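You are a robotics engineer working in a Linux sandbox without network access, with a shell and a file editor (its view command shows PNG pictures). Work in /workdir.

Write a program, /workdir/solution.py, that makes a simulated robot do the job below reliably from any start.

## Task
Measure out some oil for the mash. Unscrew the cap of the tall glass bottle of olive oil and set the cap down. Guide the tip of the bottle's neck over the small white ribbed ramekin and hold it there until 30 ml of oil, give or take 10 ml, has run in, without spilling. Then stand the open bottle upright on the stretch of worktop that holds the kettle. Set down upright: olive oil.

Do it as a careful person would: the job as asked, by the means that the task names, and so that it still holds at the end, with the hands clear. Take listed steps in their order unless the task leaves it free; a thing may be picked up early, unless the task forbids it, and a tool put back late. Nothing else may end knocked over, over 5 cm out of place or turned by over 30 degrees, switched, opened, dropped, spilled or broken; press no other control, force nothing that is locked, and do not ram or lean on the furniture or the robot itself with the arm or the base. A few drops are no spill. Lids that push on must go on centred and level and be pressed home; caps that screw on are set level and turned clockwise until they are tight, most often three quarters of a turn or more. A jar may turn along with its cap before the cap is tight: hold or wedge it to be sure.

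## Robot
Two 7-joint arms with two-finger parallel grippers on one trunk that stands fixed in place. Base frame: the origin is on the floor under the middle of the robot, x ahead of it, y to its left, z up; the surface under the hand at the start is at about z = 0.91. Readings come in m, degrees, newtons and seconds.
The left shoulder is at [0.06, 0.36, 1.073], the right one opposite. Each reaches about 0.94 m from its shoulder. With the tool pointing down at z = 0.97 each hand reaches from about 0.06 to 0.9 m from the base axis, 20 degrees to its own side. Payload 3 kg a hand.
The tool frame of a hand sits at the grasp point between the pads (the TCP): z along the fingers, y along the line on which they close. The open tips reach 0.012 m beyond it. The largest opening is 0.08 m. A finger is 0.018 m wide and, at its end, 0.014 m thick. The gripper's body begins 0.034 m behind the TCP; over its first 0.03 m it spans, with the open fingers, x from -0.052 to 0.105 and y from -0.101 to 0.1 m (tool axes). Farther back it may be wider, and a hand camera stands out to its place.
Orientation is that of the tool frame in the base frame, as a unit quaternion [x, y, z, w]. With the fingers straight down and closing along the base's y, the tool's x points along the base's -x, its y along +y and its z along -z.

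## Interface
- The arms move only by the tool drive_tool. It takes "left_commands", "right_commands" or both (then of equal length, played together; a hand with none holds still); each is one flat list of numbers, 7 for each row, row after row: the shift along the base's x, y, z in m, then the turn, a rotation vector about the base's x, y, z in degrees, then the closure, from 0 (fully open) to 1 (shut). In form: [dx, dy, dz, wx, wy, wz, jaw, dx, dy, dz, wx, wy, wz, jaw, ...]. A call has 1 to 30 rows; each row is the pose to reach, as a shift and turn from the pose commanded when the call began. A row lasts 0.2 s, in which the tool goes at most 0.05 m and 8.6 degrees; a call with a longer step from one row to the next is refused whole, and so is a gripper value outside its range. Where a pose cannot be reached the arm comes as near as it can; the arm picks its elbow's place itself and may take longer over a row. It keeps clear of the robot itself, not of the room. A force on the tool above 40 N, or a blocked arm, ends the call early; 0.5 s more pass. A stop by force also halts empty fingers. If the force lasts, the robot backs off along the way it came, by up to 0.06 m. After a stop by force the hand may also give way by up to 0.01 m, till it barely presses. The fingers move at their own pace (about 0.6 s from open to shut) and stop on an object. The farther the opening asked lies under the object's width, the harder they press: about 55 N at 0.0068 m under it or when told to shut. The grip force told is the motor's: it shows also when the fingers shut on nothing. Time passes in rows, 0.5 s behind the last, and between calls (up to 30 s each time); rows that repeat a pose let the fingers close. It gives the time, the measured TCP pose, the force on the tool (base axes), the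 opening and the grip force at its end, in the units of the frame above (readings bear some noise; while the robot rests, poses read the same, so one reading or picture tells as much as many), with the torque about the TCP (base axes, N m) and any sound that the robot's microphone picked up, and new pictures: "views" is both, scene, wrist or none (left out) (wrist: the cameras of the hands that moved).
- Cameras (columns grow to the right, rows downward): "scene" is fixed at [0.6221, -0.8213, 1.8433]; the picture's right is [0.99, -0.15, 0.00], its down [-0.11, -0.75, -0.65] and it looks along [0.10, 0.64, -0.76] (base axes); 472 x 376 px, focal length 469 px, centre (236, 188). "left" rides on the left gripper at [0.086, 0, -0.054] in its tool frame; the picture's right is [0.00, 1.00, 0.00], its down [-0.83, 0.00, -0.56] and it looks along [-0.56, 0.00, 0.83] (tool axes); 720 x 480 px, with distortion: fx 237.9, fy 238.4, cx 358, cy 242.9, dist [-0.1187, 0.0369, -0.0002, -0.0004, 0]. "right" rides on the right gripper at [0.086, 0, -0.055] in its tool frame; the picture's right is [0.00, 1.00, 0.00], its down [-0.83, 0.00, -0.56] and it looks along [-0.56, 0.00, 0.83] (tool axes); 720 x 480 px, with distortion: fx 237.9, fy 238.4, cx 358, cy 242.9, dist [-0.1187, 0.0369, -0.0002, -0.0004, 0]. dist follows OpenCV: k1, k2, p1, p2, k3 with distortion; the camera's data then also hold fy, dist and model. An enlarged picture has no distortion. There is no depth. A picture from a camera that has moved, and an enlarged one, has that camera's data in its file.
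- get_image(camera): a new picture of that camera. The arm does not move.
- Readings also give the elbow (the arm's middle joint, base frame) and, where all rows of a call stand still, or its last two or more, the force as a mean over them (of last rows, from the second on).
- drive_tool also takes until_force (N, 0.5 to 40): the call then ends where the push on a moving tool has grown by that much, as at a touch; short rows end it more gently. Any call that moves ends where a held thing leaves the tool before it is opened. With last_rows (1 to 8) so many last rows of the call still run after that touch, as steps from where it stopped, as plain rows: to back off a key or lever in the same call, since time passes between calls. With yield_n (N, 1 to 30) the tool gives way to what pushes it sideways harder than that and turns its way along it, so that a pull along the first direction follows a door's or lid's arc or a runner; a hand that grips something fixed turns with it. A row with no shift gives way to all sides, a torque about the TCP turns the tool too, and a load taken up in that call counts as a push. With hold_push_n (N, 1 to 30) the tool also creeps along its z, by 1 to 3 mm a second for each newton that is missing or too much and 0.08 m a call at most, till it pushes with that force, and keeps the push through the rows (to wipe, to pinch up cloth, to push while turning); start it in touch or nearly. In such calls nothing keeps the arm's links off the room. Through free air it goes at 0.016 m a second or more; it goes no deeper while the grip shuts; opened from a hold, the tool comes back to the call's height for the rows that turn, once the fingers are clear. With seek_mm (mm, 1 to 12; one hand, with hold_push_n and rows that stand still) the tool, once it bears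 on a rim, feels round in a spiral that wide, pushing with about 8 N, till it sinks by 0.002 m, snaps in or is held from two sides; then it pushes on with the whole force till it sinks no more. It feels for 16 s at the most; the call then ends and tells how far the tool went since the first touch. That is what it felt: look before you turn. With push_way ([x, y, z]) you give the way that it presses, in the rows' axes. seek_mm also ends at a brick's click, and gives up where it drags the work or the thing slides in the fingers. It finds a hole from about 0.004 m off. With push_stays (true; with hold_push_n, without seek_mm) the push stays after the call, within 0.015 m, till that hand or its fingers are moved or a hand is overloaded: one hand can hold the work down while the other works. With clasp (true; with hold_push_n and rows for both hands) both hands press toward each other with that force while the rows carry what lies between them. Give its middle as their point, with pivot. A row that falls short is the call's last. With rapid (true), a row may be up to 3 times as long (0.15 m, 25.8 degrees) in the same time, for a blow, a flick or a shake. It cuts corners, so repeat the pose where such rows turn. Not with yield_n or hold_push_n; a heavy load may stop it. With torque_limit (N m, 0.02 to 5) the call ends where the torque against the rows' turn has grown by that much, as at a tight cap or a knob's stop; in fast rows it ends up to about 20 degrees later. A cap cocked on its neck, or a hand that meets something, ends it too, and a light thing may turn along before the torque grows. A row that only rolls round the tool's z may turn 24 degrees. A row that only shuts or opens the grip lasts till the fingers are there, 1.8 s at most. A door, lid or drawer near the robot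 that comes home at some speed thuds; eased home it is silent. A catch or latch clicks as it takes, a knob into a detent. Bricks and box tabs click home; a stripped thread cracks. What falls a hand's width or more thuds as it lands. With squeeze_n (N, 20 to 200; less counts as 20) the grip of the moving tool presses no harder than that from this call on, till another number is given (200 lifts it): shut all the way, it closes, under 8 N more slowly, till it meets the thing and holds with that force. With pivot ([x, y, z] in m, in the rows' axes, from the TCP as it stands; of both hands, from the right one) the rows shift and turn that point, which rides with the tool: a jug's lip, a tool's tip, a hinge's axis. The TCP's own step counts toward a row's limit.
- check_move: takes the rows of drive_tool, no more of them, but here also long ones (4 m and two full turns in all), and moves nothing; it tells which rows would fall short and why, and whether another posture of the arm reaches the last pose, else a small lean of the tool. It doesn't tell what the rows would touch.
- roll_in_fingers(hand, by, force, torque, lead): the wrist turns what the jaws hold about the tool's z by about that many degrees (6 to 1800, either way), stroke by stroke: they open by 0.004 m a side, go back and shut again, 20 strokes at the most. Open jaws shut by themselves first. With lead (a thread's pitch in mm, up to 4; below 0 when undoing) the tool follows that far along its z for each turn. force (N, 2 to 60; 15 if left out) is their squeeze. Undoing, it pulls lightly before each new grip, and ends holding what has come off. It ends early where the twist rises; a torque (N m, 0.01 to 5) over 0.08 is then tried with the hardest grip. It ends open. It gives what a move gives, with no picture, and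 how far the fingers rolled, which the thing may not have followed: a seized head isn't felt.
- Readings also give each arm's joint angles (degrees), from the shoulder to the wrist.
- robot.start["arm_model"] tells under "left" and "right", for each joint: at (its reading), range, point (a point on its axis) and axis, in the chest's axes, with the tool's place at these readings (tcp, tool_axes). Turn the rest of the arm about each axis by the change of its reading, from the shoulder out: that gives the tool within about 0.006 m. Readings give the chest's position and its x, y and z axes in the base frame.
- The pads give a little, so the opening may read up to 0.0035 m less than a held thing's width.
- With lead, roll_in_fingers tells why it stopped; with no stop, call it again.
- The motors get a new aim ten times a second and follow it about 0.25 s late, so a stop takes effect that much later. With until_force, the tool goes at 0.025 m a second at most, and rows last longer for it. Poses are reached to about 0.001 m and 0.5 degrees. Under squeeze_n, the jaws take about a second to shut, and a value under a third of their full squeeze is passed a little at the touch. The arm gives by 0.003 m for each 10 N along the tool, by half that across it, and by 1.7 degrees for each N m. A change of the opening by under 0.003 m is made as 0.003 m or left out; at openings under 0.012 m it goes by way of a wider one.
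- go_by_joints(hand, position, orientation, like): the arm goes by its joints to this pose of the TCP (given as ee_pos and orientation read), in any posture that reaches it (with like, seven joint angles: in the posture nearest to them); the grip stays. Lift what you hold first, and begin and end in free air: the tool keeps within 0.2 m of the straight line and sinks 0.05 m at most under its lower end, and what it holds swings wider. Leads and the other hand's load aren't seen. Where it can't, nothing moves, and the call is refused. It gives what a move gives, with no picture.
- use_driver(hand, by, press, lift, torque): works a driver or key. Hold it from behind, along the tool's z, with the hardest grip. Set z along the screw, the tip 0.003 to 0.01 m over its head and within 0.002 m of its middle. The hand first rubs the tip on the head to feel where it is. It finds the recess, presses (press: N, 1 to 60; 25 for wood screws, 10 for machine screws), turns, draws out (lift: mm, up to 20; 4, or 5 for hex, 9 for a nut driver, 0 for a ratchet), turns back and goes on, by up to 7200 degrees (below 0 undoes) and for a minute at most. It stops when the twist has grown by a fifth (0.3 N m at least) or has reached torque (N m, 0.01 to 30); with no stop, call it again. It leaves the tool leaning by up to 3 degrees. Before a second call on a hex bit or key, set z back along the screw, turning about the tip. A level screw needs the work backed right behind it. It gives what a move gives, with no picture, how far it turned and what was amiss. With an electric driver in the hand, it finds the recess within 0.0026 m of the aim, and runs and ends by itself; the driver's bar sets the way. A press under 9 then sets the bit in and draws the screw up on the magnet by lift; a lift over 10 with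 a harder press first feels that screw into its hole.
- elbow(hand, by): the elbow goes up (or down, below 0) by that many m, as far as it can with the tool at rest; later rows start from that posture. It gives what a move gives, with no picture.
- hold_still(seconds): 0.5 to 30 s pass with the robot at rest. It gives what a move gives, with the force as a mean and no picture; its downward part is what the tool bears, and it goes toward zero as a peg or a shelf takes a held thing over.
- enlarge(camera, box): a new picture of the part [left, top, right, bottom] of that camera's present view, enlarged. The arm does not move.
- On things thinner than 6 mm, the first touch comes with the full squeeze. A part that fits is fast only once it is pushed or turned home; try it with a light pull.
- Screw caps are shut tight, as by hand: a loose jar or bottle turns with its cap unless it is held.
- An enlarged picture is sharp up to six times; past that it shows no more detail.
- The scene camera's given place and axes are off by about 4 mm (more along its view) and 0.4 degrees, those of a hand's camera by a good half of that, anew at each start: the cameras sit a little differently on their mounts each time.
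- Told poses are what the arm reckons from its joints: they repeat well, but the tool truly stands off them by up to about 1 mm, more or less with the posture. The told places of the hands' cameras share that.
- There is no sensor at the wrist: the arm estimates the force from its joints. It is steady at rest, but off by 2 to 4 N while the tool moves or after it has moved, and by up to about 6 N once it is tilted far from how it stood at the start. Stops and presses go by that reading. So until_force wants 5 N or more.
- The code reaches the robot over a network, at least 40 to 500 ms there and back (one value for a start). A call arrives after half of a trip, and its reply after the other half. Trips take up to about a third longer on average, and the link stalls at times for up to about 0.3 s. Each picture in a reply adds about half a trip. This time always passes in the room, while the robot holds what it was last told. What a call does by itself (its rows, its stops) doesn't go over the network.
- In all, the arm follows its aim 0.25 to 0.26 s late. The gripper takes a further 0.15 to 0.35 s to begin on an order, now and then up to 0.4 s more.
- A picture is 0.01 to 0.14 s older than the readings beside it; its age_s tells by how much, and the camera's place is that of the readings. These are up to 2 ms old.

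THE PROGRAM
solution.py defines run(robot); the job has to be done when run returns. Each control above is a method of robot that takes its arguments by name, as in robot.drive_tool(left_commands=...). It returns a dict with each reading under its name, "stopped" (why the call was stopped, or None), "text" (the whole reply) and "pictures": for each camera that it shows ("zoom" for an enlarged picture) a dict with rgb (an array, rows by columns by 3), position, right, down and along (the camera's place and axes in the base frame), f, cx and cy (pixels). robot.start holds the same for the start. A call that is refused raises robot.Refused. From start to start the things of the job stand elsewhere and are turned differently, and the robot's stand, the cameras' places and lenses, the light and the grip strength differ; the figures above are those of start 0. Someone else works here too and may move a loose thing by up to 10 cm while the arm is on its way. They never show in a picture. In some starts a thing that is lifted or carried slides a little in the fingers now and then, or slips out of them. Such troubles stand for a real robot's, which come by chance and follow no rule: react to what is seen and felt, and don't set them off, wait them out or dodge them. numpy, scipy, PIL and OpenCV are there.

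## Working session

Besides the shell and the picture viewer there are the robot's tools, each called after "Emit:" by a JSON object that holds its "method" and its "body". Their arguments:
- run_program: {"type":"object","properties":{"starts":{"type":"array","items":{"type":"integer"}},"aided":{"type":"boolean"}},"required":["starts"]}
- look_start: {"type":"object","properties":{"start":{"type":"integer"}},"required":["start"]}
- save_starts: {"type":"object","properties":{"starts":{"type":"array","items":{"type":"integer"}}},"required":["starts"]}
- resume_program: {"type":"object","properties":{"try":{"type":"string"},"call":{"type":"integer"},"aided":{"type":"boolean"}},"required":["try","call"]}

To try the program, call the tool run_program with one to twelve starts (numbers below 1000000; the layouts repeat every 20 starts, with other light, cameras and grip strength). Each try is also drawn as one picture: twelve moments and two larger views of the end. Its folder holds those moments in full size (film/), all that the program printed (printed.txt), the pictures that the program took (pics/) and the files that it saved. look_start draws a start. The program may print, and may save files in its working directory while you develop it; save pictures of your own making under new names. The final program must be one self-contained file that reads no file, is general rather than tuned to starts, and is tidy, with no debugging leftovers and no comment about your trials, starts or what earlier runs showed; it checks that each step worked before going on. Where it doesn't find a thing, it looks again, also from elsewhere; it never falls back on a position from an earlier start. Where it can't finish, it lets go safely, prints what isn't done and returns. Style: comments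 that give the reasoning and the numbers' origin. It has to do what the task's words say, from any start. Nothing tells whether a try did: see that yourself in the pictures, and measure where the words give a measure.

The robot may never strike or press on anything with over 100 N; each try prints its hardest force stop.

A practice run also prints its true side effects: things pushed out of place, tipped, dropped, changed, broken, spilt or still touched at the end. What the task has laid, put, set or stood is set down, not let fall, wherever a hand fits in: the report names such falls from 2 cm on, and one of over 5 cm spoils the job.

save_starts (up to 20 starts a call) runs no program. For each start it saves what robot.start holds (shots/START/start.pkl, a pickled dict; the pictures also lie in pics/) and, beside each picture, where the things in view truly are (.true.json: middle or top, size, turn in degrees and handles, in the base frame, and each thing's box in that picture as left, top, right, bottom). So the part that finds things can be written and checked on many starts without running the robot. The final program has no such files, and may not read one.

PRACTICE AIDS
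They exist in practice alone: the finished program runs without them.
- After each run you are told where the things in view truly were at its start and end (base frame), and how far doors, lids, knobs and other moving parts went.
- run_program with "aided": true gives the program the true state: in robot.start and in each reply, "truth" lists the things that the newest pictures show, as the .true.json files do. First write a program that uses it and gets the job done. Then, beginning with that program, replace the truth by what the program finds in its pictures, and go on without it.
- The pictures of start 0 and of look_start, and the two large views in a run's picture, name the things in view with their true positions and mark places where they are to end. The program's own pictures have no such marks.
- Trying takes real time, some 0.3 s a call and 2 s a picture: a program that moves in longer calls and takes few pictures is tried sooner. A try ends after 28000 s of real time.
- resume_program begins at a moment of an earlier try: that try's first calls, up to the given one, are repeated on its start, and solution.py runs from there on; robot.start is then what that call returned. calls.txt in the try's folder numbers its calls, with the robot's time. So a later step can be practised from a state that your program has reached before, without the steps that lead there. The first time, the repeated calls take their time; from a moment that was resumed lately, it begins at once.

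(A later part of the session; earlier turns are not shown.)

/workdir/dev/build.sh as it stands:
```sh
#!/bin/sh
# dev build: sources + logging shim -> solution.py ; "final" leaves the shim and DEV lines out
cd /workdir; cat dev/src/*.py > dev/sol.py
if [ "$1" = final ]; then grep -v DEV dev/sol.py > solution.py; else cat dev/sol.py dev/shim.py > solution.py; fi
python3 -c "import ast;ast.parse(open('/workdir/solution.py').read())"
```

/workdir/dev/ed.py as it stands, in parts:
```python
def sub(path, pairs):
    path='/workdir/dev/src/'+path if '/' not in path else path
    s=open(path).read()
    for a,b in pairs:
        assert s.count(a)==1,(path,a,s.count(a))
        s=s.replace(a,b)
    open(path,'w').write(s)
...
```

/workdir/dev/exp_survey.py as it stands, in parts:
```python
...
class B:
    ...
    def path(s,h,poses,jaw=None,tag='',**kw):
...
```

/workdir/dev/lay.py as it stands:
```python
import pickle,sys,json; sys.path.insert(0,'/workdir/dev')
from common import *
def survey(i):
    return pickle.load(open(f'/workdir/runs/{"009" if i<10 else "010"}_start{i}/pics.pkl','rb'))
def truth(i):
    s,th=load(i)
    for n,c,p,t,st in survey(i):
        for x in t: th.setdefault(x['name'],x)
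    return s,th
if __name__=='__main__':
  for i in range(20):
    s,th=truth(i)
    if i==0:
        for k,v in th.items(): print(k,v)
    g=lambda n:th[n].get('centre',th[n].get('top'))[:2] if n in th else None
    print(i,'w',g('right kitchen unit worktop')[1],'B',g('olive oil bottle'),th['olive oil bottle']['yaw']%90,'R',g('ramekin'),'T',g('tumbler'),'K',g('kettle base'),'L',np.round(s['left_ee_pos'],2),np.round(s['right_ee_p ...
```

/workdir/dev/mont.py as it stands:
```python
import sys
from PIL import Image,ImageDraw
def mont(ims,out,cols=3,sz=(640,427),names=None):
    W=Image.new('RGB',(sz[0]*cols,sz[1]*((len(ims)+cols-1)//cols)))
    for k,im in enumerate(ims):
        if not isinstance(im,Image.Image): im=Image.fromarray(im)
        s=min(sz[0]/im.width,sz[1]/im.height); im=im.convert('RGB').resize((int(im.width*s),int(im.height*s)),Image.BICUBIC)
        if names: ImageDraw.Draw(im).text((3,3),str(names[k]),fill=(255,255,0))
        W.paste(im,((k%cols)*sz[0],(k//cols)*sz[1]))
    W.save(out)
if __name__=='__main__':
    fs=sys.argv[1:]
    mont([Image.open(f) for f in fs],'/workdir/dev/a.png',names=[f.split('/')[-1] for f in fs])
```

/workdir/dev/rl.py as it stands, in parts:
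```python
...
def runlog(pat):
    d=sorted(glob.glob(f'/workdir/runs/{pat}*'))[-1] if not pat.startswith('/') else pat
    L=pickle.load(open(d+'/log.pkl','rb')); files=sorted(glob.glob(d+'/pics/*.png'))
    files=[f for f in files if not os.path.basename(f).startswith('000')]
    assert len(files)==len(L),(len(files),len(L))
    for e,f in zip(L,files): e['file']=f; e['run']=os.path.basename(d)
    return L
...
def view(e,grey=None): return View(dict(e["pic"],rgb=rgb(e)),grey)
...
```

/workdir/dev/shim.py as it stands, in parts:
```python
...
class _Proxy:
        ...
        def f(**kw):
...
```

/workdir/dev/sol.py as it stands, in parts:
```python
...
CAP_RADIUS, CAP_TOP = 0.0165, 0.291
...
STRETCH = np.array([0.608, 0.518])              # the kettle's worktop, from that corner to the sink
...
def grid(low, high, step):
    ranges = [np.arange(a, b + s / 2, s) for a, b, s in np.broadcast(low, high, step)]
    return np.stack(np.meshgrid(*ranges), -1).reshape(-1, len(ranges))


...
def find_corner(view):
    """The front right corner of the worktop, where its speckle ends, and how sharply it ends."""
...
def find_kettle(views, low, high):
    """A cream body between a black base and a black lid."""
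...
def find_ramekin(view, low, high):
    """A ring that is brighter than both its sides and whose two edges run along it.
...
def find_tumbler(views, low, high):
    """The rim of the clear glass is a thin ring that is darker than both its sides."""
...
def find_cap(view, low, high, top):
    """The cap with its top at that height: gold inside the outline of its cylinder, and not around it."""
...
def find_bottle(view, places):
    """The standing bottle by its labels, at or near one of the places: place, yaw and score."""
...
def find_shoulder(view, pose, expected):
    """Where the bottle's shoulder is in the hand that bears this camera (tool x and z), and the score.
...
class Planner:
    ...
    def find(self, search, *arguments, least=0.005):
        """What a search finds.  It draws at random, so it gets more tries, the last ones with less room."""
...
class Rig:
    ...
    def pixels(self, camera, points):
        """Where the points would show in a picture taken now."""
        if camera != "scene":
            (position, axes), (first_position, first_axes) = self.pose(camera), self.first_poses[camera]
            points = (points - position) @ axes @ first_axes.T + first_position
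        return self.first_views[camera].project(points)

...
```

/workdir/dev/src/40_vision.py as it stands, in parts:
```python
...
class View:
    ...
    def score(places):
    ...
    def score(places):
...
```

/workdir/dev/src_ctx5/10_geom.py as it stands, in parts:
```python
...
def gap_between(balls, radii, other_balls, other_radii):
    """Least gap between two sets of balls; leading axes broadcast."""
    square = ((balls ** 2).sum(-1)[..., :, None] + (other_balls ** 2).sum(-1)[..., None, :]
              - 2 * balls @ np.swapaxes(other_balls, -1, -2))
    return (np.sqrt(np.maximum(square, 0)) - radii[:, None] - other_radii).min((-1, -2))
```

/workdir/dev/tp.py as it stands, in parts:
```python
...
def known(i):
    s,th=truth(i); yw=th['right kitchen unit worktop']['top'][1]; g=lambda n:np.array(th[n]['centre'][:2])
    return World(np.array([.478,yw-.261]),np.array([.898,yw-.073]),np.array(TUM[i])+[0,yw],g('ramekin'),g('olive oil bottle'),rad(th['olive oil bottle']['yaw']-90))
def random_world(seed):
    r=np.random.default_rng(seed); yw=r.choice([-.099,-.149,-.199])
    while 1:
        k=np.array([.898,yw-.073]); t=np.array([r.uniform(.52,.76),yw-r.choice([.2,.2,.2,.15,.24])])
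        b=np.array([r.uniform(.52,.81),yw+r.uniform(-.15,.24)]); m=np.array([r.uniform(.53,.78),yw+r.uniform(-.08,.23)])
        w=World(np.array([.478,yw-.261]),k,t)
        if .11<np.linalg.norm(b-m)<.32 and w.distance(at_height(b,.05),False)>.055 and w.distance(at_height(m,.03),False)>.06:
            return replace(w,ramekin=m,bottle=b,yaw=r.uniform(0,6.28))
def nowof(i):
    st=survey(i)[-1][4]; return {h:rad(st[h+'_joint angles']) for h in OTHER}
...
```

```bash
cd /workdir; cat dev/src/40_vision.py; cat dev/tp.py dev/shim.py
```

```text
# =================================================================================================
# Seeing.  Each thing is found by trying a model of it at many places and asking the pictures.
# =================================================================================================

class View:
    """One picture with its camera.  Colours are kept as logarithms, so contrasts ignore exposure."""

    def __init__(self, picture, grey=None):
        self.grey = grey        # the worktop's colour in this camera, which tells its colour cast
        self.origin = np.array(picture["position"])
        self.axes = np.array([picture["right"], picture["down"], picture["along"]])
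        self.focal = np.array([picture["f"], picture.get("fy") or picture["f"]])
        self.centre = np.array([picture["cx"], picture["cy"]])
        self.distortion = picture.get("dist")
        self.rgb = picture["rgb"].astype(np.float32)
        self.size = np.array(self.rgb.shape[1::-1])
        self.log = np.log(cv2.GaussianBlur(self.rgb, (0, 0), 0.7) + 8)   # +8 calms the grain in the dark
        self.light = self.log.mean(2)
        # Lamps and shadows shift colours between blue and orange; glass and oil make them greener.
        self.green = 1.5 * (self.log[..., 1] - self.light)

    def project(self, points):
        local = (points - self.origin) @ self.axes.T
        flat = local[..., :2] / np.maximum(local[..., 2:], 1e-3)
        if self.distortion is not None:     # the tangential terms stay under half a pixel
            square = np.minimum((flat ** 2).sum(-1, keepdims=True), 9)
            flat = flat * (1 + self.distortion[0] * square + self.distortion[1] * square ** 2)
        return flat * self.focal + self.centre

    def sample(self, image, points):
        """The image's values where the points show, NaN outside the picture."""
        pixels = self.project(points).astype(np.float32).reshape(-1, points.shape[-2], 2)
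        parts = [cv2.remap(image, pixels[i:i + 30000], None, cv2.INTER_LINEAR,
                           borderMode=cv2.BORDER_CONSTANT, borderValue=(np.nan,) * 3)
                 for i in range(0, len(pixels), 30000)]
        return np.concatenate(parts).reshape(points.shape[:-1] + image.shape[2:])

    def pixels_per_metre(self, point):
        return self.focal[0] / max((point - self.origin) @ self.axes[2], 0.02)

    def blurred(self, image, point, metres):
        """The image smoothed over that length at the distance of the point."""
        return cv2.GaussianBlur(image, (0, 0), max(0.3, metres * self.pixels_per_metre(point)))


def circle(radius, height, count=32):
    return heading(np.linspace(0, 2 * np.pi, count, endpoint=False)) * radius + UP * height


def grid(low, high, step):
    ranges = [np.arange(a, b + s / 2, s) for a, b, s in np.broadcast(low, high, step)]
    return np.stack(np.meshgrid(*ranges), -1).reshape(-1, len(ranges))


def best_place(score, low, high, step):
    """The place in a rectangle that scores highest, to a quarter of the step, and its score."""
    for _ in range(2):
        places = grid(low, high, step)
        scores = score(places)
        best = places[scores.argmax()]
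        low, high, step = best - step, best + step, step / 4
    return best, scores.max()


def contrast(difference, limit):
    """Mean of differences, each cut off, so that a few bright spots cannot stand in for a shape."""
    return np.clip(np.nan_to_num(difference), -limit, limit).mean(-1) / limit


def find_corner(view):
    """The front right corner of the worktop, where its speckle ends, and how sharply it ends."""
    xs, ys = np.arange(0.3, 0.8, 0.002), np.arange(-0.7, 0.05, 0.002)
    light = view.sample(view.light, at_height(np.stack(np.meshgrid(xs, ys, indexing="ij"), -1), 0))

    def edge(lines):
        """The line with a step in brightness all along it and more speckle after it than before."""
        whole = np.isfinite(lines).mean(1) > 0.5
        lines = np.where(whole[:, None], lines, 0)
        # Straight edges do not vary along a line and those of things are rare on it: speckle remains.
        rough = np.log(np.nanmedian(np.abs(np.exp(lines[:, 3:]) - np.exp(lines[:, :-3])), 1) + 0.3)
        rough[~whole] = np.nan
        span = 12
        scores = np.nan_to_num([(rough[i:i + span].mean() - rough[i - span:i].mean())
                                * np.sqrt(np.nanmedian(np.abs(lines[i + 1] - lines[i - 1])))
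                                for i in range(span, len(lines) - span)])
        return span + scores.argmax(), scores.max()

    i, front_rise = edge(light[:, ys > -0.25])
    j, end_rise = edge(light[i:].T)
    return np.array([xs[i], ys[j]]), min(front_rise, end_rise)


def find_kettle(views, low, high):
    """A cream body between a black base and a black lid."""
    front = heading(rad(np.linspace(120, 240, 9)))
    base, lid = front * 0.085 + UP * 0.017, circle(0.04, 0.225, 9)
    foot, shoulder = front * 0.078 + UP * 0.06, front * 0.064 + UP * 0.185
    around = front * 0.115

    def score(places):
        total = 0
        for view in views:
            light = [view.sample(view.blurred(view.light, at_height(low, 0), 0.003),
                                 at_height(places, 0)[:, None] + part)
                     for part in (base, foot, lid, shoulder, around)]
            total += (contrast(light[1] - light[0], 1.5) + contrast(light[3] - light[2], 1.5)
                      + contrast(light[4] - light[0], 1.0)) / 3
        return total / len(views)
    return best_place(score, low, high, 0.008)


def find_ramekin(view, low, high):
    """A ring that is brighter than both its sides and whose two edges run along it.

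    In the shade of an arm little of the brightness is left, but the edges keep their direction.
    """
    light = view.blurred(view.light, at_height((low + high) / 2, RAMEKIN_HEIGHT), 0.001)
    outward = circle(1, 0, 48)
    along = np.cross(UP, outward)

    def score(places):
        ring = at_height(places, RAMEKIN_HEIGHT - RIM_BEAD)[:, None] + (RAMEKIN_RADIUS - RIM_BEAD) * outward
        across, crest, total = unit(np.cross(along, ring - view.origin)), view.sample(light, ring), 0
        for side in (across, -across):
            edge = ring + RIM_BEAD * side
            steep, flat = ((view.sample(light, edge + 0.0015 * way) - view.sample(light, edge - 0.0015 * way)) ** 2
                           for way in (side, along))
            total += contrast((steep - flat) / (steep + flat + 0.015 ** 2), 1)      # 0.015 is the grain
            total += contrast(crest - view.sample(light, ring + 0.005 * side), 0.12)
        return total / 4
    return best_place(score, low, high, 0.003)


def find_tumbler(views, low, high):
    """The rim of the clear glass is a thin ring that is darker than both its sides."""
    def score(places):
        total = 0
        for view in views:
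            light = view.blurred(view.light, at_height((low + high) / 2, TUMBLER_HEIGHT), 0.0008)
            inner, rim, outer = (view.sample(light, at_height(places, 0)[:, None] + circle(radius, TUMBLER_HEIGHT))
                                 for radius in TUMBLER_RADIUS + np.array([-0.006, -0.001, 0.004]))
            total += (contrast(inner - rim, 0.25) + contrast(outer - rim, 0.25)) / 2
        return total / len(views)
    return best_place(score, low, high, 0.0025)


def goldness(view):
    """1 on the cap's deep gold, 0 on everything paler (floor, wood) or yellower (sponge)."""
    red, green, blue = np.moveaxis(view.log - view.grey, 2, 0)
    return np.clip((red - blue - 0.55) / 0.3, 0, 1) * np.clip((red - green - 0.08) / 0.08, 0, 1)


def cap_outline(view, places, top):
    """Points on the outline of a cap with its top at that height, and the outward direction there."""
    middle = at_height(places, top - 0.01)[:, None]
    sight = unit(middle - view.origin)
    away = unit(sight * [1, 1, 0] + 1e-6)
    across = np.cross(away, UP)
    cos, sin = circle(1, 0).T[:2, :, None]
    # The outline is the far half of the top's edge and the near half of the bottom's.
    edge = middle + CAP_RADIUS * (cos * across + sin * away) + 0.01 * UP * np.sign(sin.round(6))
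    return edge, unit(cos * across * np.abs(sight[..., 2:]) + sin * np.cross(across, sight))


def find_cap(view, low, high, top):
    """The cap with its top at that height: gold inside the outline of its cylinder, and not around it."""
    gold = goldness(view)

    def score(places):
        edge, outward = cap_outline(view, places, top)
        inside = [view.sample(gold, edge - depth * outward) for depth in (0.0015, 0.006)]
        outside = [view.sample(gold, edge + depth * outward) for depth in (0.0015, 0.006)]
        return contrast(sum(inside) - sum(outside), 2)
    return best_place(score, low, high, 0.004)


def refine_cap(view, xy, top):
    """From close by a lamp's reflection can whiten half the cap, so go by the outline's edges alone."""
    def score(places):
        edge, outward = cap_outline(view, places, top)
        step = view.sample(view.log, edge - 0.0006 * outward) - view.sample(view.log, edge + 0.0006 * outward)
        return contrast(np.linalg.norm(step, axis=-1), 0.6)
    return best_place(score, xy - 0.009, xy + 0.009, 0.0006)


# Patches of the bottle's labels: (side: +1 front, -1 back, half width, from, to, white or green).
LABELS = [(1, 0.0255, 0.094, 0.169, "white"), (1, 0.0255, 0.034, 0.094, "green"),
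          (-1, 0.022, 0.038, 0.147, "white")]


def label_evidence(view, feet, axes, reach):
    """How well the labels' borders show for bottles with these feet and axes (front, side, up).

    `reach` is how far to either side of a border the picture is read.  Gives a score of up to 1
    for each pose and the weight that it deserves, which is small when a label is seen edge-on.
    """
    middle = feet.mean(0)
    channels = {"white": view.blurred(view.log[..., 0], middle, reach / 4),     # the glass takes out red
                "green": view.blurred(view.log[..., 1] - view.log[..., 0], middle, reach / 4)}
    sight = view.origin - (feet + 0.1 * axes[..., 2])
    facing = (sight * axes[..., 0]).sum(-1) - np.array([[1], [-1]]) * BOTTLE_HALF
    facing /= np.linalg.norm(sight, axis=-1)
    scores = np.zeros(len(feet))
    for side, half, bottom, top, colour in LABELS:
        seen = side * facing[(1 - side) // 2] > 0.05
        if not seen.any():
            continue
        steps = np.linspace(0.12, 0.88, 6)
        borders = [(np.full(6, s * half), bottom + steps * (top - bottom), s, 0) for s in (-1, 1)]
        borders += [((2 * steps - 1) * half, np.full(6, h), 0, s) for h, s in ((bottom, -1), (top, 1))]
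        parts = []
        for across, height, out_across, out_up in borders:
            inside, outside = (view.sample(channels[colour], feet[seen, None] + np.stack(
                [np.full(6, side * BOTTLE_HALF), across + d * out_across, height + 1.5 * d * out_up], -1)
                @ np.swapaxes(axes[seen], 1, 2)) for d in (-reach, reach))
            parts.append(contrast(inside - outside, 0.5))
        # Any edge in the room can pass for one border; only a label has all four.
        scores[seen] += (np.mean(parts, 0) + np.min(parts, 0)) / 2 * (0.55 if side > 0 else 0.9)
    return scores, np.clip(np.maximum(facing[0], -facing[1]) / 0.35, 0, 1)


# The bottle's cross-section is a square with round corners: (height, half a flat, corner radius).
PROFILE = np.array([(0.0, 0.016, 0.0145), (0.191, 0.016, 0.0143), (0.199, 0.0135, 0.016),
                    (0.212, 0.007, 0.015), (0.225, 0.001, 0.0134), (0.23, 0.0, 0.0132), (0.3, 0.0, 0.0132)])


def outline_evidence(view, feet, axes, reach, heights):
    """How well the glass's outline shows at these heights, up to 1, for bottles with these feet and
    axes.  The glass makes whatever is behind it greener by about 0.1."""
    flat, radius = (np.interp(heights, PROFILE[:, 0], column) for column in PROFILE.T[1:])
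    slope = np.gradient(1.3 * flat + radius, heights)       # of the surface near a corner
    eye = np.einsum("nij,ni->nj", axes, view.origin - feet)[:, None]    # in the bottle's own axes
    # A sloping surface is grazed where a post as wide as its cone at the height of the eye would be.
    grazed = (radius + slope * (eye[..., 2] - heights))[..., None]
    channel = view.blurred(view.green, feet.mean(0) + heights.mean() * axes[0, :, 2], reach / 2)
    sides = []
    for sign in (-1, 1):
        outward = sign * unit(-eye[..., 1::-1]) * [1, -1]
        for _ in range(3):
            corner = np.sign(outward) * flat[:, None]
            outward = sign * unit(corner + outward * grazed - eye[..., :2])[..., ::-1] * [1, -1]
        inside, outside = (view.sample(channel, feet[:, None] + np.dstack(
            [corner + outward * (radius[:, None] + d), np.tile(heights, (len(feet), 1))])
            @ np.swapaxes(axes, 1, 2)) for d in (-reach, reach))
        sides.append(contrast(inside - outside, 0.1))
    return (np.mean(sides, 0) + np.min(sides, 0)) / 2


def upright(yaw):
    return np.stack([heading(yaw), heading(yaw + np.pi / 2), np.broadcast_to(UP, yaw.shape + (3,))], -1)


def find_bottle(view, places):
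    """The standing bottle by its labels, at or near one of the places: place, yaw and score."""
    def score(poses, reach):
        feet, axes = at_height(poses, 0), upright(poses[:, 2])
        return np.prod(label_evidence(view, feet, axes, reach), 0)

    def around(places, yaws):
        return np.column_stack([np.repeat(places, len(yaws), 0), np.tile(yaws, len(places))])

    poses = around(places, rad(np.arange(0, 360, 10)))
    poses = poses[np.argsort(-score(poses, 0.003))]
    # Follow up the best of each quarter turn: half of the front label can pass for the back label.
    leads = np.concatenate([poses[poses[:, 2] // (np.pi / 2) == k][:3] for k in range(4)])
    nudges = around(grid([-0.003] * 2, [0.003] * 2, 0.001), rad(np.arange(-8, 9, 1.0)))
    poses = (leads[:, None] + nudges).reshape(-1, 3)
    scores = score(poses, 0.0015)
    # The score is flat over a millimetre or two, so take the middle of its top.
    best = poses[scores.argmax()]
    offsets = np.column_stack([poses[:, :2] - best[:2], wrap(poses[:, 2] - best[2])])
    near_top = (scores > scores.max() - 0.04) & (np.abs(offsets) < [0.006, 0.006, 0.3]).all(1)
    best = best + offsets[near_top].mean(0)
    return best[:2], best[2], scores.max()


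def centre_bottle(view, xy, yaw):
    """The standing bottle from close by, by its outline, and the score."""
    def score(places):
        return outline_evidence(view, at_height(places, 0), upright(np.full(len(places), yaw)),
                                0.0015, np.arange(0.05, 0.262, 0.004))
    return best_place(score, xy - 0.022, xy + 0.022, 0.002)


def find_shoulder(view, pose, expected):
    """Where the bottle's shoulder is in the hand that bears this camera (tool x and z), and the score.

    Only 6 cm of the outline show, which tell their place to a millimetre but hardly their slope.
    """
    position, axes = pose

    def score(trials, reach):
        x, z, pitch, y = trials.T[..., None]
        up = np.cos(pitch) * axes[:, 0] - np.sin(pitch) * axes[:, 2]
        across = np.broadcast_to(axes[:, 1], up.shape)
        feet = position + x * axes[:, 0] + y * across + z * axes[:, 2] - SHOULDER * up
        return outline_evidence(view, feet, np.stack([np.cross(across, up), across, up], -1),
                                reach, np.arange(0.166, 0.256, 0.003))

    def climb(best):
        random, spread = np.random.default_rng(0), np.array([0.003, 0.003, 0.05, 0.002])
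        for reach in [0.0012] * 2 + [0.0008] * 6:
            trials = best + spread * random.normal(size=(300, 4))
            scores = score(trials, reach)
            top = trials[np.argsort(-scores)[:25]]
            best, spread = top.mean(0), 1.4 * top.std(0)
        return best[:2], scores.max()

    trials = grid([0.02, -0.015, -0.2, -0.003], [0.09, 0.035, 0.2, 0.003], [0.0035, 0.0035, 0.04, 0.003])
    found, stayed = climb(trials[score(trials, 0.002).argmax()]), climb(np.array([*expected, 0, 0]))
    # Edges in the room behind the glass can mimic a slide, so that has to fit clearly better.
    return found if found[1] > stayed[1] + 0.05 else stayed


def fit_rim(view, centre):
    """The middle of the ramekin's rim as this camera sees it, and the share of edge points that fit.

    The rim is a bright ring of round section.  Its sharp edges are the outer one on the far side
    and the inner one on the near side.  Fitting the height as well takes the camera's mounting error
    out of the level reading.
    """
    offset = rad(np.r_[-100:101:4, 124:237:4])
    azimuth = np.arctan2(*(centre - view.origin)[1::-1]) + offset
    light = view.blurred(view.light, centre, 0.0002)

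    def edge(middle):
        ring = middle + (RAMEKIN_RADIUS - RIM_BEAD) * heading(azimuth)
        normal = unit(np.cross(heading(azimuth + np.pi / 2), ring - view.origin))
        normal *= (np.sign((normal * heading(azimuth)).sum(1)) * np.where(offset < 2, 1, -1))[:, None]
        return ring + RIM_BEAD * normal, normal

    for reach in (0.004, 0.002, 0.001):
        points, normal = edge(centre)
        steps = np.arange(-reach, reach, 0.0001)
        profile = np.nan_to_num(view.sample(light, points[:, None] + steps[:, None] * normal[:, None]))
        found = points + steps[2 + (profile[:, :-4] - profile[:, 4:]).argmax(1), None] * normal
        # Each edge point fixes a plane through the camera, which the ring has to touch.
        planes = unit(np.cross(heading(azimuth + np.pi / 2), found - view.origin))
        fit = least_squares(lambda middle: ((edge(middle)[0] - found) * planes).sum(1), centre,
                            loss="cauchy", f_scale=0.0002, x_scale=0.001, gtol=1e-14)
        centre = fit.x
    return centre, np.mean(np.abs(fit.fun) < 0.0003)


def unscreened(view, points, screen):
    """Those of the points that the hull `screen` does not hide from the camera."""
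    lines = points[:, None] + np.linspace(0.05, 0.9, 40)[:, None] * (view.origin - points[:, None])
    return points[gap_between(lines, np.zeros(40), *screen) > 0]


def read_oil(view, rim, screen):
    """The millilitres in the ramekin, or None if the hull `screen` hides too much of it.

    Once the floor is covered, the oil's edge on the far wall tells the depth.  Until then the oil is
    a puddle about 3 mm thick, and its area tells how much there is.
    """
    floor = rim + UP * (RAMEKIN_FLOOR - RAMEKIN_HEIGHT + RIM_BEAD)
    green = view.blurred(view.green, rim, 0.0002)
    far_side = np.arctan2(*(rim - view.origin)[1::-1]) + rad(np.r_[-50:51])
    wall = unscreened(view, floor + RAMEKIN_BORE * heading(far_side), screen)
    if len(wall) < 25:
        return None
    # The median along the wall evens out its ribs and the grain, and ignores the stream.
    heights = np.arange(-0.003, 0.024, 0.0001)
    profile = np.median(view.sample(green, wall[:, None] + heights[:, None] * UP), 0)
    white = np.median(profile[-50:])
    # Oil is greener than the china by 0.1, by more while it runs, and by as little as 0.04 at rest in
    # deep shade; bare china varies by 0.015.  The edge is where half of the colour is left.
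    greener, depth = profile - white, 0.0
    if greener.max() > 0.03:
        depth = heights[np.argmax((heights > heights[greener.argmax()]) & (greener < min(0.05, greener.max() / 2)))]
    spots = grid([-0.034] * 2, [0.034] * 2, 0.002)
    spots = floor + np.pad(spots[np.hypot(*spots.T) < 0.034], [(0, 0), (0, 1)])
    at_rim = spots + (view.origin - spots) * (rim - floor)[2] / (view.origin - floor)[2]
    spots = unscreened(view, spots[np.linalg.norm(at_rim - rim, axis=1) < RAMEKIN_BORE], screen)
    puddle = 0.003 * np.mean(view.sample(green, spots) > white + 0.12) if len(spots) else 0
    return max(depth, puddle) * np.pi * RAMEKIN_BORE ** 2 * 1e6
import sys,time; sys.path.insert(0,'/workdir/dev')
from lay import *; from sol import *
np.set_printoptions(suppress=True,precision=3,linewidth=200)
TUM=[(.658,-.2),(.745,-.2),(.518,-.2),(.686,-.147),(.608,-.2),(.66,-.2),(.601,-.2),(.56,-.2),(.575,-.2),(.606,-.2),(.534,-.2),(.753,-.2),(.529,-.2),(.692,-.239),(.729,-.2),(.62,-.2),(.736,-.2),(.689,-.144),(.744,-.2),(.534,-.2)]
def known(i):
    s,th=truth(i); yw=th['right kitchen unit worktop']['top'][1]; g=lambda n:np.array(th[n]['centre'][:2])
    return World(np.array([.478,yw-.261]),np.array([.898,yw-.073]),np.array(TUM[i])+[0,yw],g('ramekin'),g('olive oil bottle'),rad(th['olive oil bottle']['yaw']-90))
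def random_world(seed):
    r=np.random.default_rng(seed); yw=r.choice([-.099,-.149,-.199])
    while 1:
        k=np.array([.898,yw-.073]); t=np.array([r.uniform(.52,.76),yw-r.choice([.2,.2,.2,.15,.24])])
        b=np.array([r.uniform(.52,.81),yw+r.uniform(-.15,.24)]); m=np.array([r.uniform(.53,.78),yw+r.uniform(-.08,.23)])
        w=World(np.array([.478,yw-.261]),k,t)
        if .11<np.linalg.norm(b-m)<.32 and w.distance(at_height(b,.05),False)>.055 and w.distance(at_height(m,.03),False)>.06:
            return replace(w,ramekin=m,bottle=b,yaw=r.uniform(0,6.28))
def nowof(i):
    st=survey(i)[-1][4]; return {h:rad(st[h+'_joint angles']) for h in OTHER}
D=lambda q:np.degrees(q).round().astype(int)
if __name__=='__main__':
    a,b=map(int,sys.argv[1:3])
    for n in range(a,b):
        w=known(n) if n<20 else random_world(n); P=Planner(truth(n%20)[0]); now=nowof(n%20)
        t=time.time(); m=P.grip_for_job(w,now,True); t1=time.time()-t; s=''
        if m is None:
            m=P.move_by_neck(w,now,True)
            s='NONE' if m is None else 'neck -> %s az %d %s'%(m.place,np.degrees(wrap(m.azimuth)),m.detour)
        t2=time.time()-t
        if m:
            arm=P.arms[m.hand]; p,R=arm.pose(m.grip); pre=arm.follow(m.grip,straight((p,R),backed_off((p,R))))[0][-1]
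            r=P.route(m.hand,now[m.hand],pre,w,None,P.hull(OTHER[m.hand],now[OTHER[m.hand]]))
            s='%s az %d %s route %s '%(m.hand,np.degrees(np.arctan2(R[1,2],R[0,2])),D(m.grip),r and len(r))+s
        print(n,w.bottle,w.ramekin,'%.1f %.1f %.1f'%(t1,t2,time.time()-t),s,flush=True)


# ======== development shim: logs every call; never part of the final program ========
import pickle as _pk, sys as _sys, time as _time, traceback as _tb
_real_run = run
class _Proxy:
    def __init__(s, robot):
        s._r = robot; s.start = robot.start; s.Refused = robot.Refused; s.log = []; s.st = {}; s.n = 0; s.seen = {}; s.cpu = _time.process_time()
    def __getattr__(s, name):
        def f(**kw):
            s.n += 1; cpu = _time.process_time() - s.cpu
            who = [fr.name for fr in _tb.extract_stack()[:-1] if fr.name not in ('call', 'look', 'zoom', 'drive', 'move', 'shift', 'do', 'carry_on', 'run', '<lambda>', '<module>', '_run_code', '_run_module_as_main')][-3:]
            try:
                r = getattr(s._r, name)(**kw)
            except s.Refused as e:
                print('#%d REFUSED %s %s %s %s' % (s.n, name, e, kw.get('hand'), np.round(kw.get('like', [])))); raise
            hand = kw.get('hand') or ('left' if 'left_commands' in kw else 'right' if 'right_commands' in kw else None)
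            line = '#%d %s %s %s' % (s.n, r.get('time', ''), '/'.join(who), name[:5])
            if hand:
                line += ' %s %s F%s gap %.4f q%s' % (hand[0], r[hand + '_ee_pos'], r[hand + '_ft_force'], r[hand + '_finger_gap'], [round(x) for x in r[hand + '_joint angles']])
                if 'like' in kw: line += ' dq %.1f' % np.abs(np.array(kw['like']) - r[hand + '_joint angles']).max()
            else: line += ' ' + str(kw.get('camera', ''))
            if cpu > 1: line += ' cpu %.1f' % cpu
            if r.get('stopped'): line += ' STOP ' + r['stopped']
            extra = [l for l in r['text'].split('\n') if l.strip() and not l.startswith(('left_', 'right_', 'chest', 'time', 'taken', 'stops so', 'left joints allow', 'right joints allow', 'stopped')) and 'times; it has' not in l]
            if extra: line += ' TEXT ' + ' | '.join(extra)[:300]
            for t in r.get('truth') or []:
                if t['name'] in ('olive oil bottle', 'ramekin', 'tumbler') or (t['name'] == 'lid' and t['size'][0] < 0.04):
                    v = (*t['centre'], t['yaw'], t.get('tilt', 0))
                    if s.seen.get(t['name']) != v: line += '\n      TRUE %s %s' % (t['name'], v); s.seen[t['name']] = v
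            print(line); s.st.update({k: v for k, v in r.items() if k not in ('pictures', 'truth', 'text')})
            for c, p in (r.get('pictures') or {}).items():
                s.log.append(dict(n=s.n, who=who, camera=kw.get('camera', c), kind=c, pic={k: v for k, v in p.items() if k != 'rgb'}, truth=r.get('truth'),
                                  state=dict(s.st)))
            s.cpu = _time.process_time()
            return r
        return f
def run(robot):
    np.set_printoptions(suppress=True, precision=4, linewidth=200)
    proxy = _Proxy(robot); out = _sys.stdout; _sys.stdout = open('log.txt', 'w')
    try:
        _real_run(proxy)
    except Exception:
        _tb.print_exc(file=_sys.stdout)
    finally:
        _pk.dump(proxy.log, open('log.pkl', 'wb'))
        _sys.stdout.close(); _sys.stdout = out
        print(*[l[:160] for l in open('log.txt').read().split('\n') if l and not l.startswith(('#', 'DEV', '  '))][-6:], sep='\n')
```

```bash
cd /workdir; cat > dev/tm.py <<'E'
import sys,time,resource,tracemalloc; sys.path.insert(0,'/workdir/dev')
from tp import *
for n in map(int,sys.argv[1:]):
    w=known(n) if n<20 else random_world(n); P=Planner(truth(n%20)[0]); now=nowof(n%20)
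    tracemalloc.start(); t=time.time()
    m=P.find(P.grip_for_job,w,now,True); a=tracemalloc.get_traced_memory()[1]/1e6; tracemalloc.reset_peak()
    if m is None: m=P.find(P.move_by_neck,w,now,True)
    b=tracemalloc.get_traced_memory()[1]/1e6; tracemalloc.stop()
    print(n,'grip %.0f MB neck %.0f MB'%(a,b),'%.1fs'%(time.time()-t),m is not None, 'rss',resource.getrusage(0).ru_maxrss//1000,flush=True)
E
sh dev/build.sh; timeout 500 python3 dev/tm.py 6 9 10 0 5; dmesg 2>/dev/null | tail -5; ls runs/029_start26 runs/029_start29; cat /sys/fs/cgroup/memory.events 2>/dev/null
```

```text
6 grip 1710 MB neck 0 MB 5.9s True rss 1773
9 grip 1263 MB neck 0 MB 5.3s True rss 1773
10 grip 1905 MB neck 0 MB 16.4s True rss 2002
0 grip 12 MB neck 1643 MB 8.3s True rss 2002
5 grip 1308 MB neck 0 MB 2.5s True rss 2002
runs/029_start26:
calls.txt
film
film.png
log.txt
pics
printed.txt
solution.py

runs/029_start29:
calls.txt
film
film.png
log.txt
pics
printed.txt
solution.py
```

```bash
cd /workdir; cp -r dev/src dev/src_ctx6; cat dev/ed.py; python3 - <<'E'
import sys; sys.path.insert(0,'dev')
from ed import *
sub('10_geom.py',[('''    square = ((balls ** 2).sum(-1)[..., :, None] + (other_balls ** 2).sum(-1)[..., None, :]
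              - 2 * balls @ np.swapaxes(other_balls, -1, -2))
    return (np.sqrt(np.maximum(square, 0)) - radii[:, None] - other_radii).min((-1, -2))
''','''    gaps = np.inf
    for first in range(0, len(other_radii), 20):    # all pairs at once would take gigabytes
        others = other_balls[..., first:first + 20, :]
        square = ((others ** 2).sum(-1)[..., :, None] + (balls ** 2).sum(-1)[..., None, :]
                  - 2 * others @ np.swapaxes(balls, -1, -2))
        gaps = np.minimum(gaps, (np.sqrt(np.maximum(square, 0)) - other_radii[first:first + 20, None]).min(-2))
    return (gaps - radii).min(-1)
''')])
E
sh dev/build.sh; timeout 500 python3 dev/tm.py 6 9 10 0 5
```

```text
def sub(path, pairs):
    path='/workdir/dev/src/'+path if '/' not in path else path
    s=open(path).read()
    for a,b in pairs:
        assert s.count(a)==1,(path,a,s.count(a))
        s=s.replace(a,b)
    open(path,'w').write(s)
def between(path,a,b,new):
    path='/workdir/dev/src/'+path if '/' not in path else path
    s=open(path).read(); assert s.count(a)==1,(a,s.count(a))
    i=s.index(a); j=s.index(b,i) if b else len(s)
    open(path,'w').write(s[:i]+new+s[j:])
6 grip 49 MB neck 0 MB 4.7s True rss 148
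9 grip 57 MB neck 0 MB 4.8s True rss 157
10 grip 48 MB neck 0 MB 15.7s True rss 157
0 grip 12 MB neck 49 MB 7.3s True rss 157
5 grip 48 MB neck 0 MB 2.2s True rss 157
```

```bash
cd /workdir; cat dev/rl.py dev/lay.py dev/sum.py
```

```text
import pickle,glob,sys,os; sys.path.insert(0,'/workdir/dev')
import numpy as np
from PIL import Image
from mont import mont
from sol import *
np.set_printoptions(suppress=True,precision=4,linewidth=200)
def runlog(pat):
    d=sorted(glob.glob(f'/workdir/runs/{pat}*'))[-1] if not pat.startswith('/') else pat
    L=pickle.load(open(d+'/log.pkl','rb')); files=sorted(glob.glob(d+'/pics/*.png'))
    files=[f for f in files if not os.path.basename(f).startswith('000')]
    assert len(files)==len(L),(len(files),len(L))
    for e,f in zip(L,files): e['file']=f; e['run']=os.path.basename(d)
    return L
def rgb(e): return np.array(Image.open(e['file']).convert('RGB'))
def view(e,grey=None): return View(dict(e["pic"],rgb=rgb(e)),grey)
def true(e,name):
    for t in e['truth'] or []:
        if t['name']==name and (name!='lid' or t['size'][0]<.04): return t
def show(es,cols=3,sz=(480,320),out='/workdir/dev/a.png'):
    mont([rgb(e) for e in es],out,cols,sz,['%s #%d %s'%(e['run'],e['n'],e['who'][-1]) for e in es])
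import pickle,sys,json; sys.path.insert(0,'/workdir/dev')
from common import *
def survey(i):
    return pickle.load(open(f'/workdir/runs/{"009" if i<10 else "010"}_start{i}/pics.pkl','rb'))
def truth(i):
    s,th=load(i)
    for n,c,p,t,st in survey(i):
        for x in t: th.setdefault(x['name'],x)
    return s,th
if __name__=='__main__':
  for i in range(20):
    s,th=truth(i)
    if i==0:
        for k,v in th.items(): print(k,v)
    g=lambda n:th[n].get('centre',th[n].get('top'))[:2] if n in th else None
    print(i,'w',g('right kitchen unit worktop')[1],'B',g('olive oil bottle'),th['olive oil bottle']['yaw']%90,'R',g('ramekin'),'T',g('tumbler'),'K',g('kettle base'),'L',np.round(s['left_ee_pos'],2),np.round(s['right_ee_pos'],2))
import sys,re,glob,numpy as np
def nums(s): return [float(x) for x in re.findall(r'-?\d+\.?\d*(?:e-?\d+)?',s)]
for d in sorted(sum((glob.glob('/workdir/runs/%s*'%p) for p in sys.argv[1:]),[]),key=lambda d:(d.split('/')[-1][:3],int(d.split('start')[-1]))):
    try: L=open(d+'/log.txt').read().split('\n')
    except OSError: continue
    out=[]; holds=[]; oil=[]; n=''; true={}; conf=[]; tilt=None; cpu=0; dq=0
    for l in L:
        if l.startswith('#'):
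            n=l.split()[0]
            m=re.search(r'cpu ([\d.]+)',l); cpu=max(cpu,float(m[1])) if m else cpu
            if 'REFUSED' in l: out.append('\n  '+l[:200])
            elif ' STOP ' in l and 'come off' not in l and 'touch_down' not in l: out.append('\n  '+l[:110]+l[l.index(' STOP'):][:150])
            elif 'out of reach' in l or 'thud' in l: out.append('\n  '+l[:60]+l[l.index(' TEXT'):][:150])
        elif l.startswith('      TRUE'):
            name=l.split('TRUE ')[1].split(' (')[0]; v=np.array(nums(l[l.index('('):]))
            if name in('ramekin','tumbler') and name in true and np.abs(v-true[name])[:3].max()>.0015: out.append('\n  %s MOVED %s %s->%s '%(n,name,true[name],v))
            true[name]=v
        elif l.startswith('DEV hold'): holds.append(nums(l))
        elif l.startswith('DEV t '):
            v=nums(l)
            if v[3]>=1: oil.append(('|%.1f° '%v[1] if v[1]!=tilt else '')+'%.0f'%v[3]); tilt=v[1]
        elif l.startswith('DEV oil'): oil.append('=%.1f'%nums(l)[0]); tilt=None
        elif l.startswith('DEV confirm'): conf.append(nums(l)[-1])
        elif l.startswith('DEV bottle'): out.append('bot:%s:%.2f'%(l.split()[2][0],nums(l)[-1]))
        elif l.startswith('DEV ramekin'): out.append('ram:%s:%.2f'%(l.split()[2][0],nums(l)[-1]))
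        elif l.startswith(('DEV centre','DEV stood')): v=nums(l); out.append('%s:%.0fmm:%.2f'%('c',1e3*np.hypot(*v[2:4]),v[-1]))
        elif l.startswith('DEV bias'): v=nums(l); out.append('bias:%.0f,%.0f:%.2f'%(v[0]*1e3,v[1]*1e3,v[2]))
        elif l.startswith('DEV look_at_cap'): out.append('cap:%.2f'%nums(l)[2])
        elif l.startswith('DEV cap'): pass
        elif l.startswith('DEV gauge look'): out.append(l[4:])
        elif l.startswith('DEV gauge'): v=nums(l); out.append('gauge:%.2f/%.2f'%(v[3],v[4]))
        elif l.startswith('DEV'): out.append('<'+l[4:120]+'>')
        elif l.strip(): out.append('\n  %s %s'%(n,l[:200].replace('Planning anew','ANEW')))
    print('==',d.split('/')[-1],'cpu',cpu,'conf',min(conf or [0]),' '.join(out))
    if holds: H=np.array(holds); print('  hold h %.3f..%.3f pitch %.0f..%.0f score>=%.2f'%(H[:,0].min(),H[:,0].max(),H[:,2].min(),H[:,2].max(),H[:,3].min()),' oil',' '.join(oil))
```

```bash
cd /workdir; cat > dev/tm2.py <<'E'
import sys,time,resource,tracemalloc; sys.path.insert(0,'/workdir/dev')
from rl import *
L=runlog('029_start20')
v=[view(e,np.array([4.,4,4])) for e in L[:2]]
def m(name,f):
    tracemalloc.start(); t=time.time(); r=f(); print(name,'%.0f MB %.1fs'%(tracemalloc.get_traced_memory()[1]/1e6,time.time()-t)); tracemalloc.stop(); return r
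c,_=m('corner',lambda:find_corner(v[0])); low,high=c+.02,c+STRETCH
m('kettle',lambda:find_kettle(v,low+[.2,0],high-.07)); high=high-[.2,0]
m('cap',lambda:find_cap(v[0],low-.02,high,CAP_TOP))
m('bottle',lambda:find_bottle(v[0],grid(low-.02,high,.004)))
m('ram',lambda:find_ramekin(v[0],low,high))
m('tum',lambda:find_tumbler(v,low,high))
m('sh',lambda:find_shoulder(v[0],(v[0].origin,np.eye(3)),[.08,0]))
E
python3 dev/tm2.py
```

```text
corner 9 MB 0.1s
kettle 4 MB 0.0s
cap 75 MB 0.2s
bottle 218 MB 2.7s
ram 223 MB 0.6s
tum 118 MB 0.3s
sh 49 MB 0.3s
```

```bash
cd /workdir; python3 - <<'E'
import sys; sys.path.insert(0,'dev')
from ed import *
sub('40_vision.py',[('''def best_place(score, low, high, step):''','''def in_parts(score, trials, size=4000):
    """The scores of many trials, a few thousand at a time to spare memory."""
    return np.concatenate([score(trials[first:first + size]) for first in range(0, len(trials), size)])


def best_place(score, low, high, step):'''),
('''        scores = score(places)
        best = places[scores.argmax()]''','''        scores = in_parts(score, places)
        best = places[scores.argmax()]'''),
('''    poses = poses[np.argsort(-score(poses, 0.003))]''','''    poses = poses[np.argsort(-in_parts(lambda part: score(part, 0.003), poses, 25000))]'''),
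('''    """The scores of many trials, a few thousand at a time to spare memory."""''','''    """The scores of many trials, in parts of that size to spare memory."""'''),
('''        parts = [cv2.remap(image, pixels[i:i + 30000], None, cv2.INTER_LINEAR,
                           borderMode=cv2.BORDER_CONSTANT, borderValue=(np.nan,) * 3)
                 for i in range(0, len(pixels), 30000)]
        return np.concatenate(parts).reshape(points.shape[:-1] + image.shape[2:])
''','''        values = cv2.remap(image, pixels, None, cv2.INTER_LINEAR,
                           borderMode=cv2.BORDER_CONSTANT, borderValue=(np.nan,) * 3)
        return values.reshape(points.shape[:-1] + image.shape[2:])
''')])
E
sh dev/build.sh; python3 dev/tm2.py; grep -n "sample(" dev/src/*.py | cut -c1-150
```

```text
corner 9 MB 0.1s
kettle 4 MB 0.0s
cap 25 MB 0.1s
bottle 29 MB 2.5s
ram 43 MB 0.6s
tum 17 MB 0.3s
sh 49 MB 0.4s
dev/src/40_vision.py:32:    def sample(self, image, points):
dev/src/40_vision.py:79:    light = view.sample(view.light, at_height(np.stack(np.meshgrid(xs, ys, indexing="ij"), -1), 0))
dev/src/40_vision.py:109:            light = [view.sample(view.blurred(view.light, at_height(low, 0), 0.003),
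dev/src/40_vision.py:129:        across, crest, total = unit(np.cross(along, ring - view.origin)), view.sample(light, ring), 0
dev/src/40_vision.py:132:            steep, flat = ((view.sample(light, edge + 0.0015 * way) - view.sample(light, edge - 0.0015 * way)) ** 2
dev/src/40_vision.py:135:            total += contrast(crest - view.sample(light, ring + 0.005 * side), 0.12)
dev/src/40_vision.py:146:            inner, rim, outer = (view.sample(light, at_height(places, 0)[:, None] + circle(radius, TUMBLER_HEIGHT))
dev/src/40_vision.py:177:        inside = [view.sample(gold, edge - depth * outward) for depth in (0.0015, 0.006)]
dev/src/40_vision.py:178:        outside = [view.sample(gold, edge + depth * outward) for depth in (0.0015, 0.006)]
dev/src/40_vision.py:187:        step = view.sample(view.log, edge - 0.0006 * outward) - view.sample(view.log, edge + 0.0006 * outward)
dev/src/40_vision.py:219:            inside, outside = (view.sample(channels[colour], feet[seen, None] + np.stack(
dev/src/40_vision.py:248:        inside, outside = (view.sample(channel, feet[:, None] + np.dstack(
dev/src/40_vision.py:341:        profile = np.nan_to_num(view.sample(light, points[:, None] + steps[:, None] * normal[:, None]))
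dev/src/40_vision.py:371:    profile = np.median(view.sample(green, wall[:, None] + heights[:, None] * UP), 0)
dev/src/40_vision.py:382:    puddle = 0.003 * np.mean(view.sample(green, spots) > white + 0.12) if len(spots) else 0
dev/src/70_job.py:185:            self.rig.greys[camera] = np.nanmedian(view.sample(view.log, at_height(grid(low, high, 0.01), 0)), 0)
```

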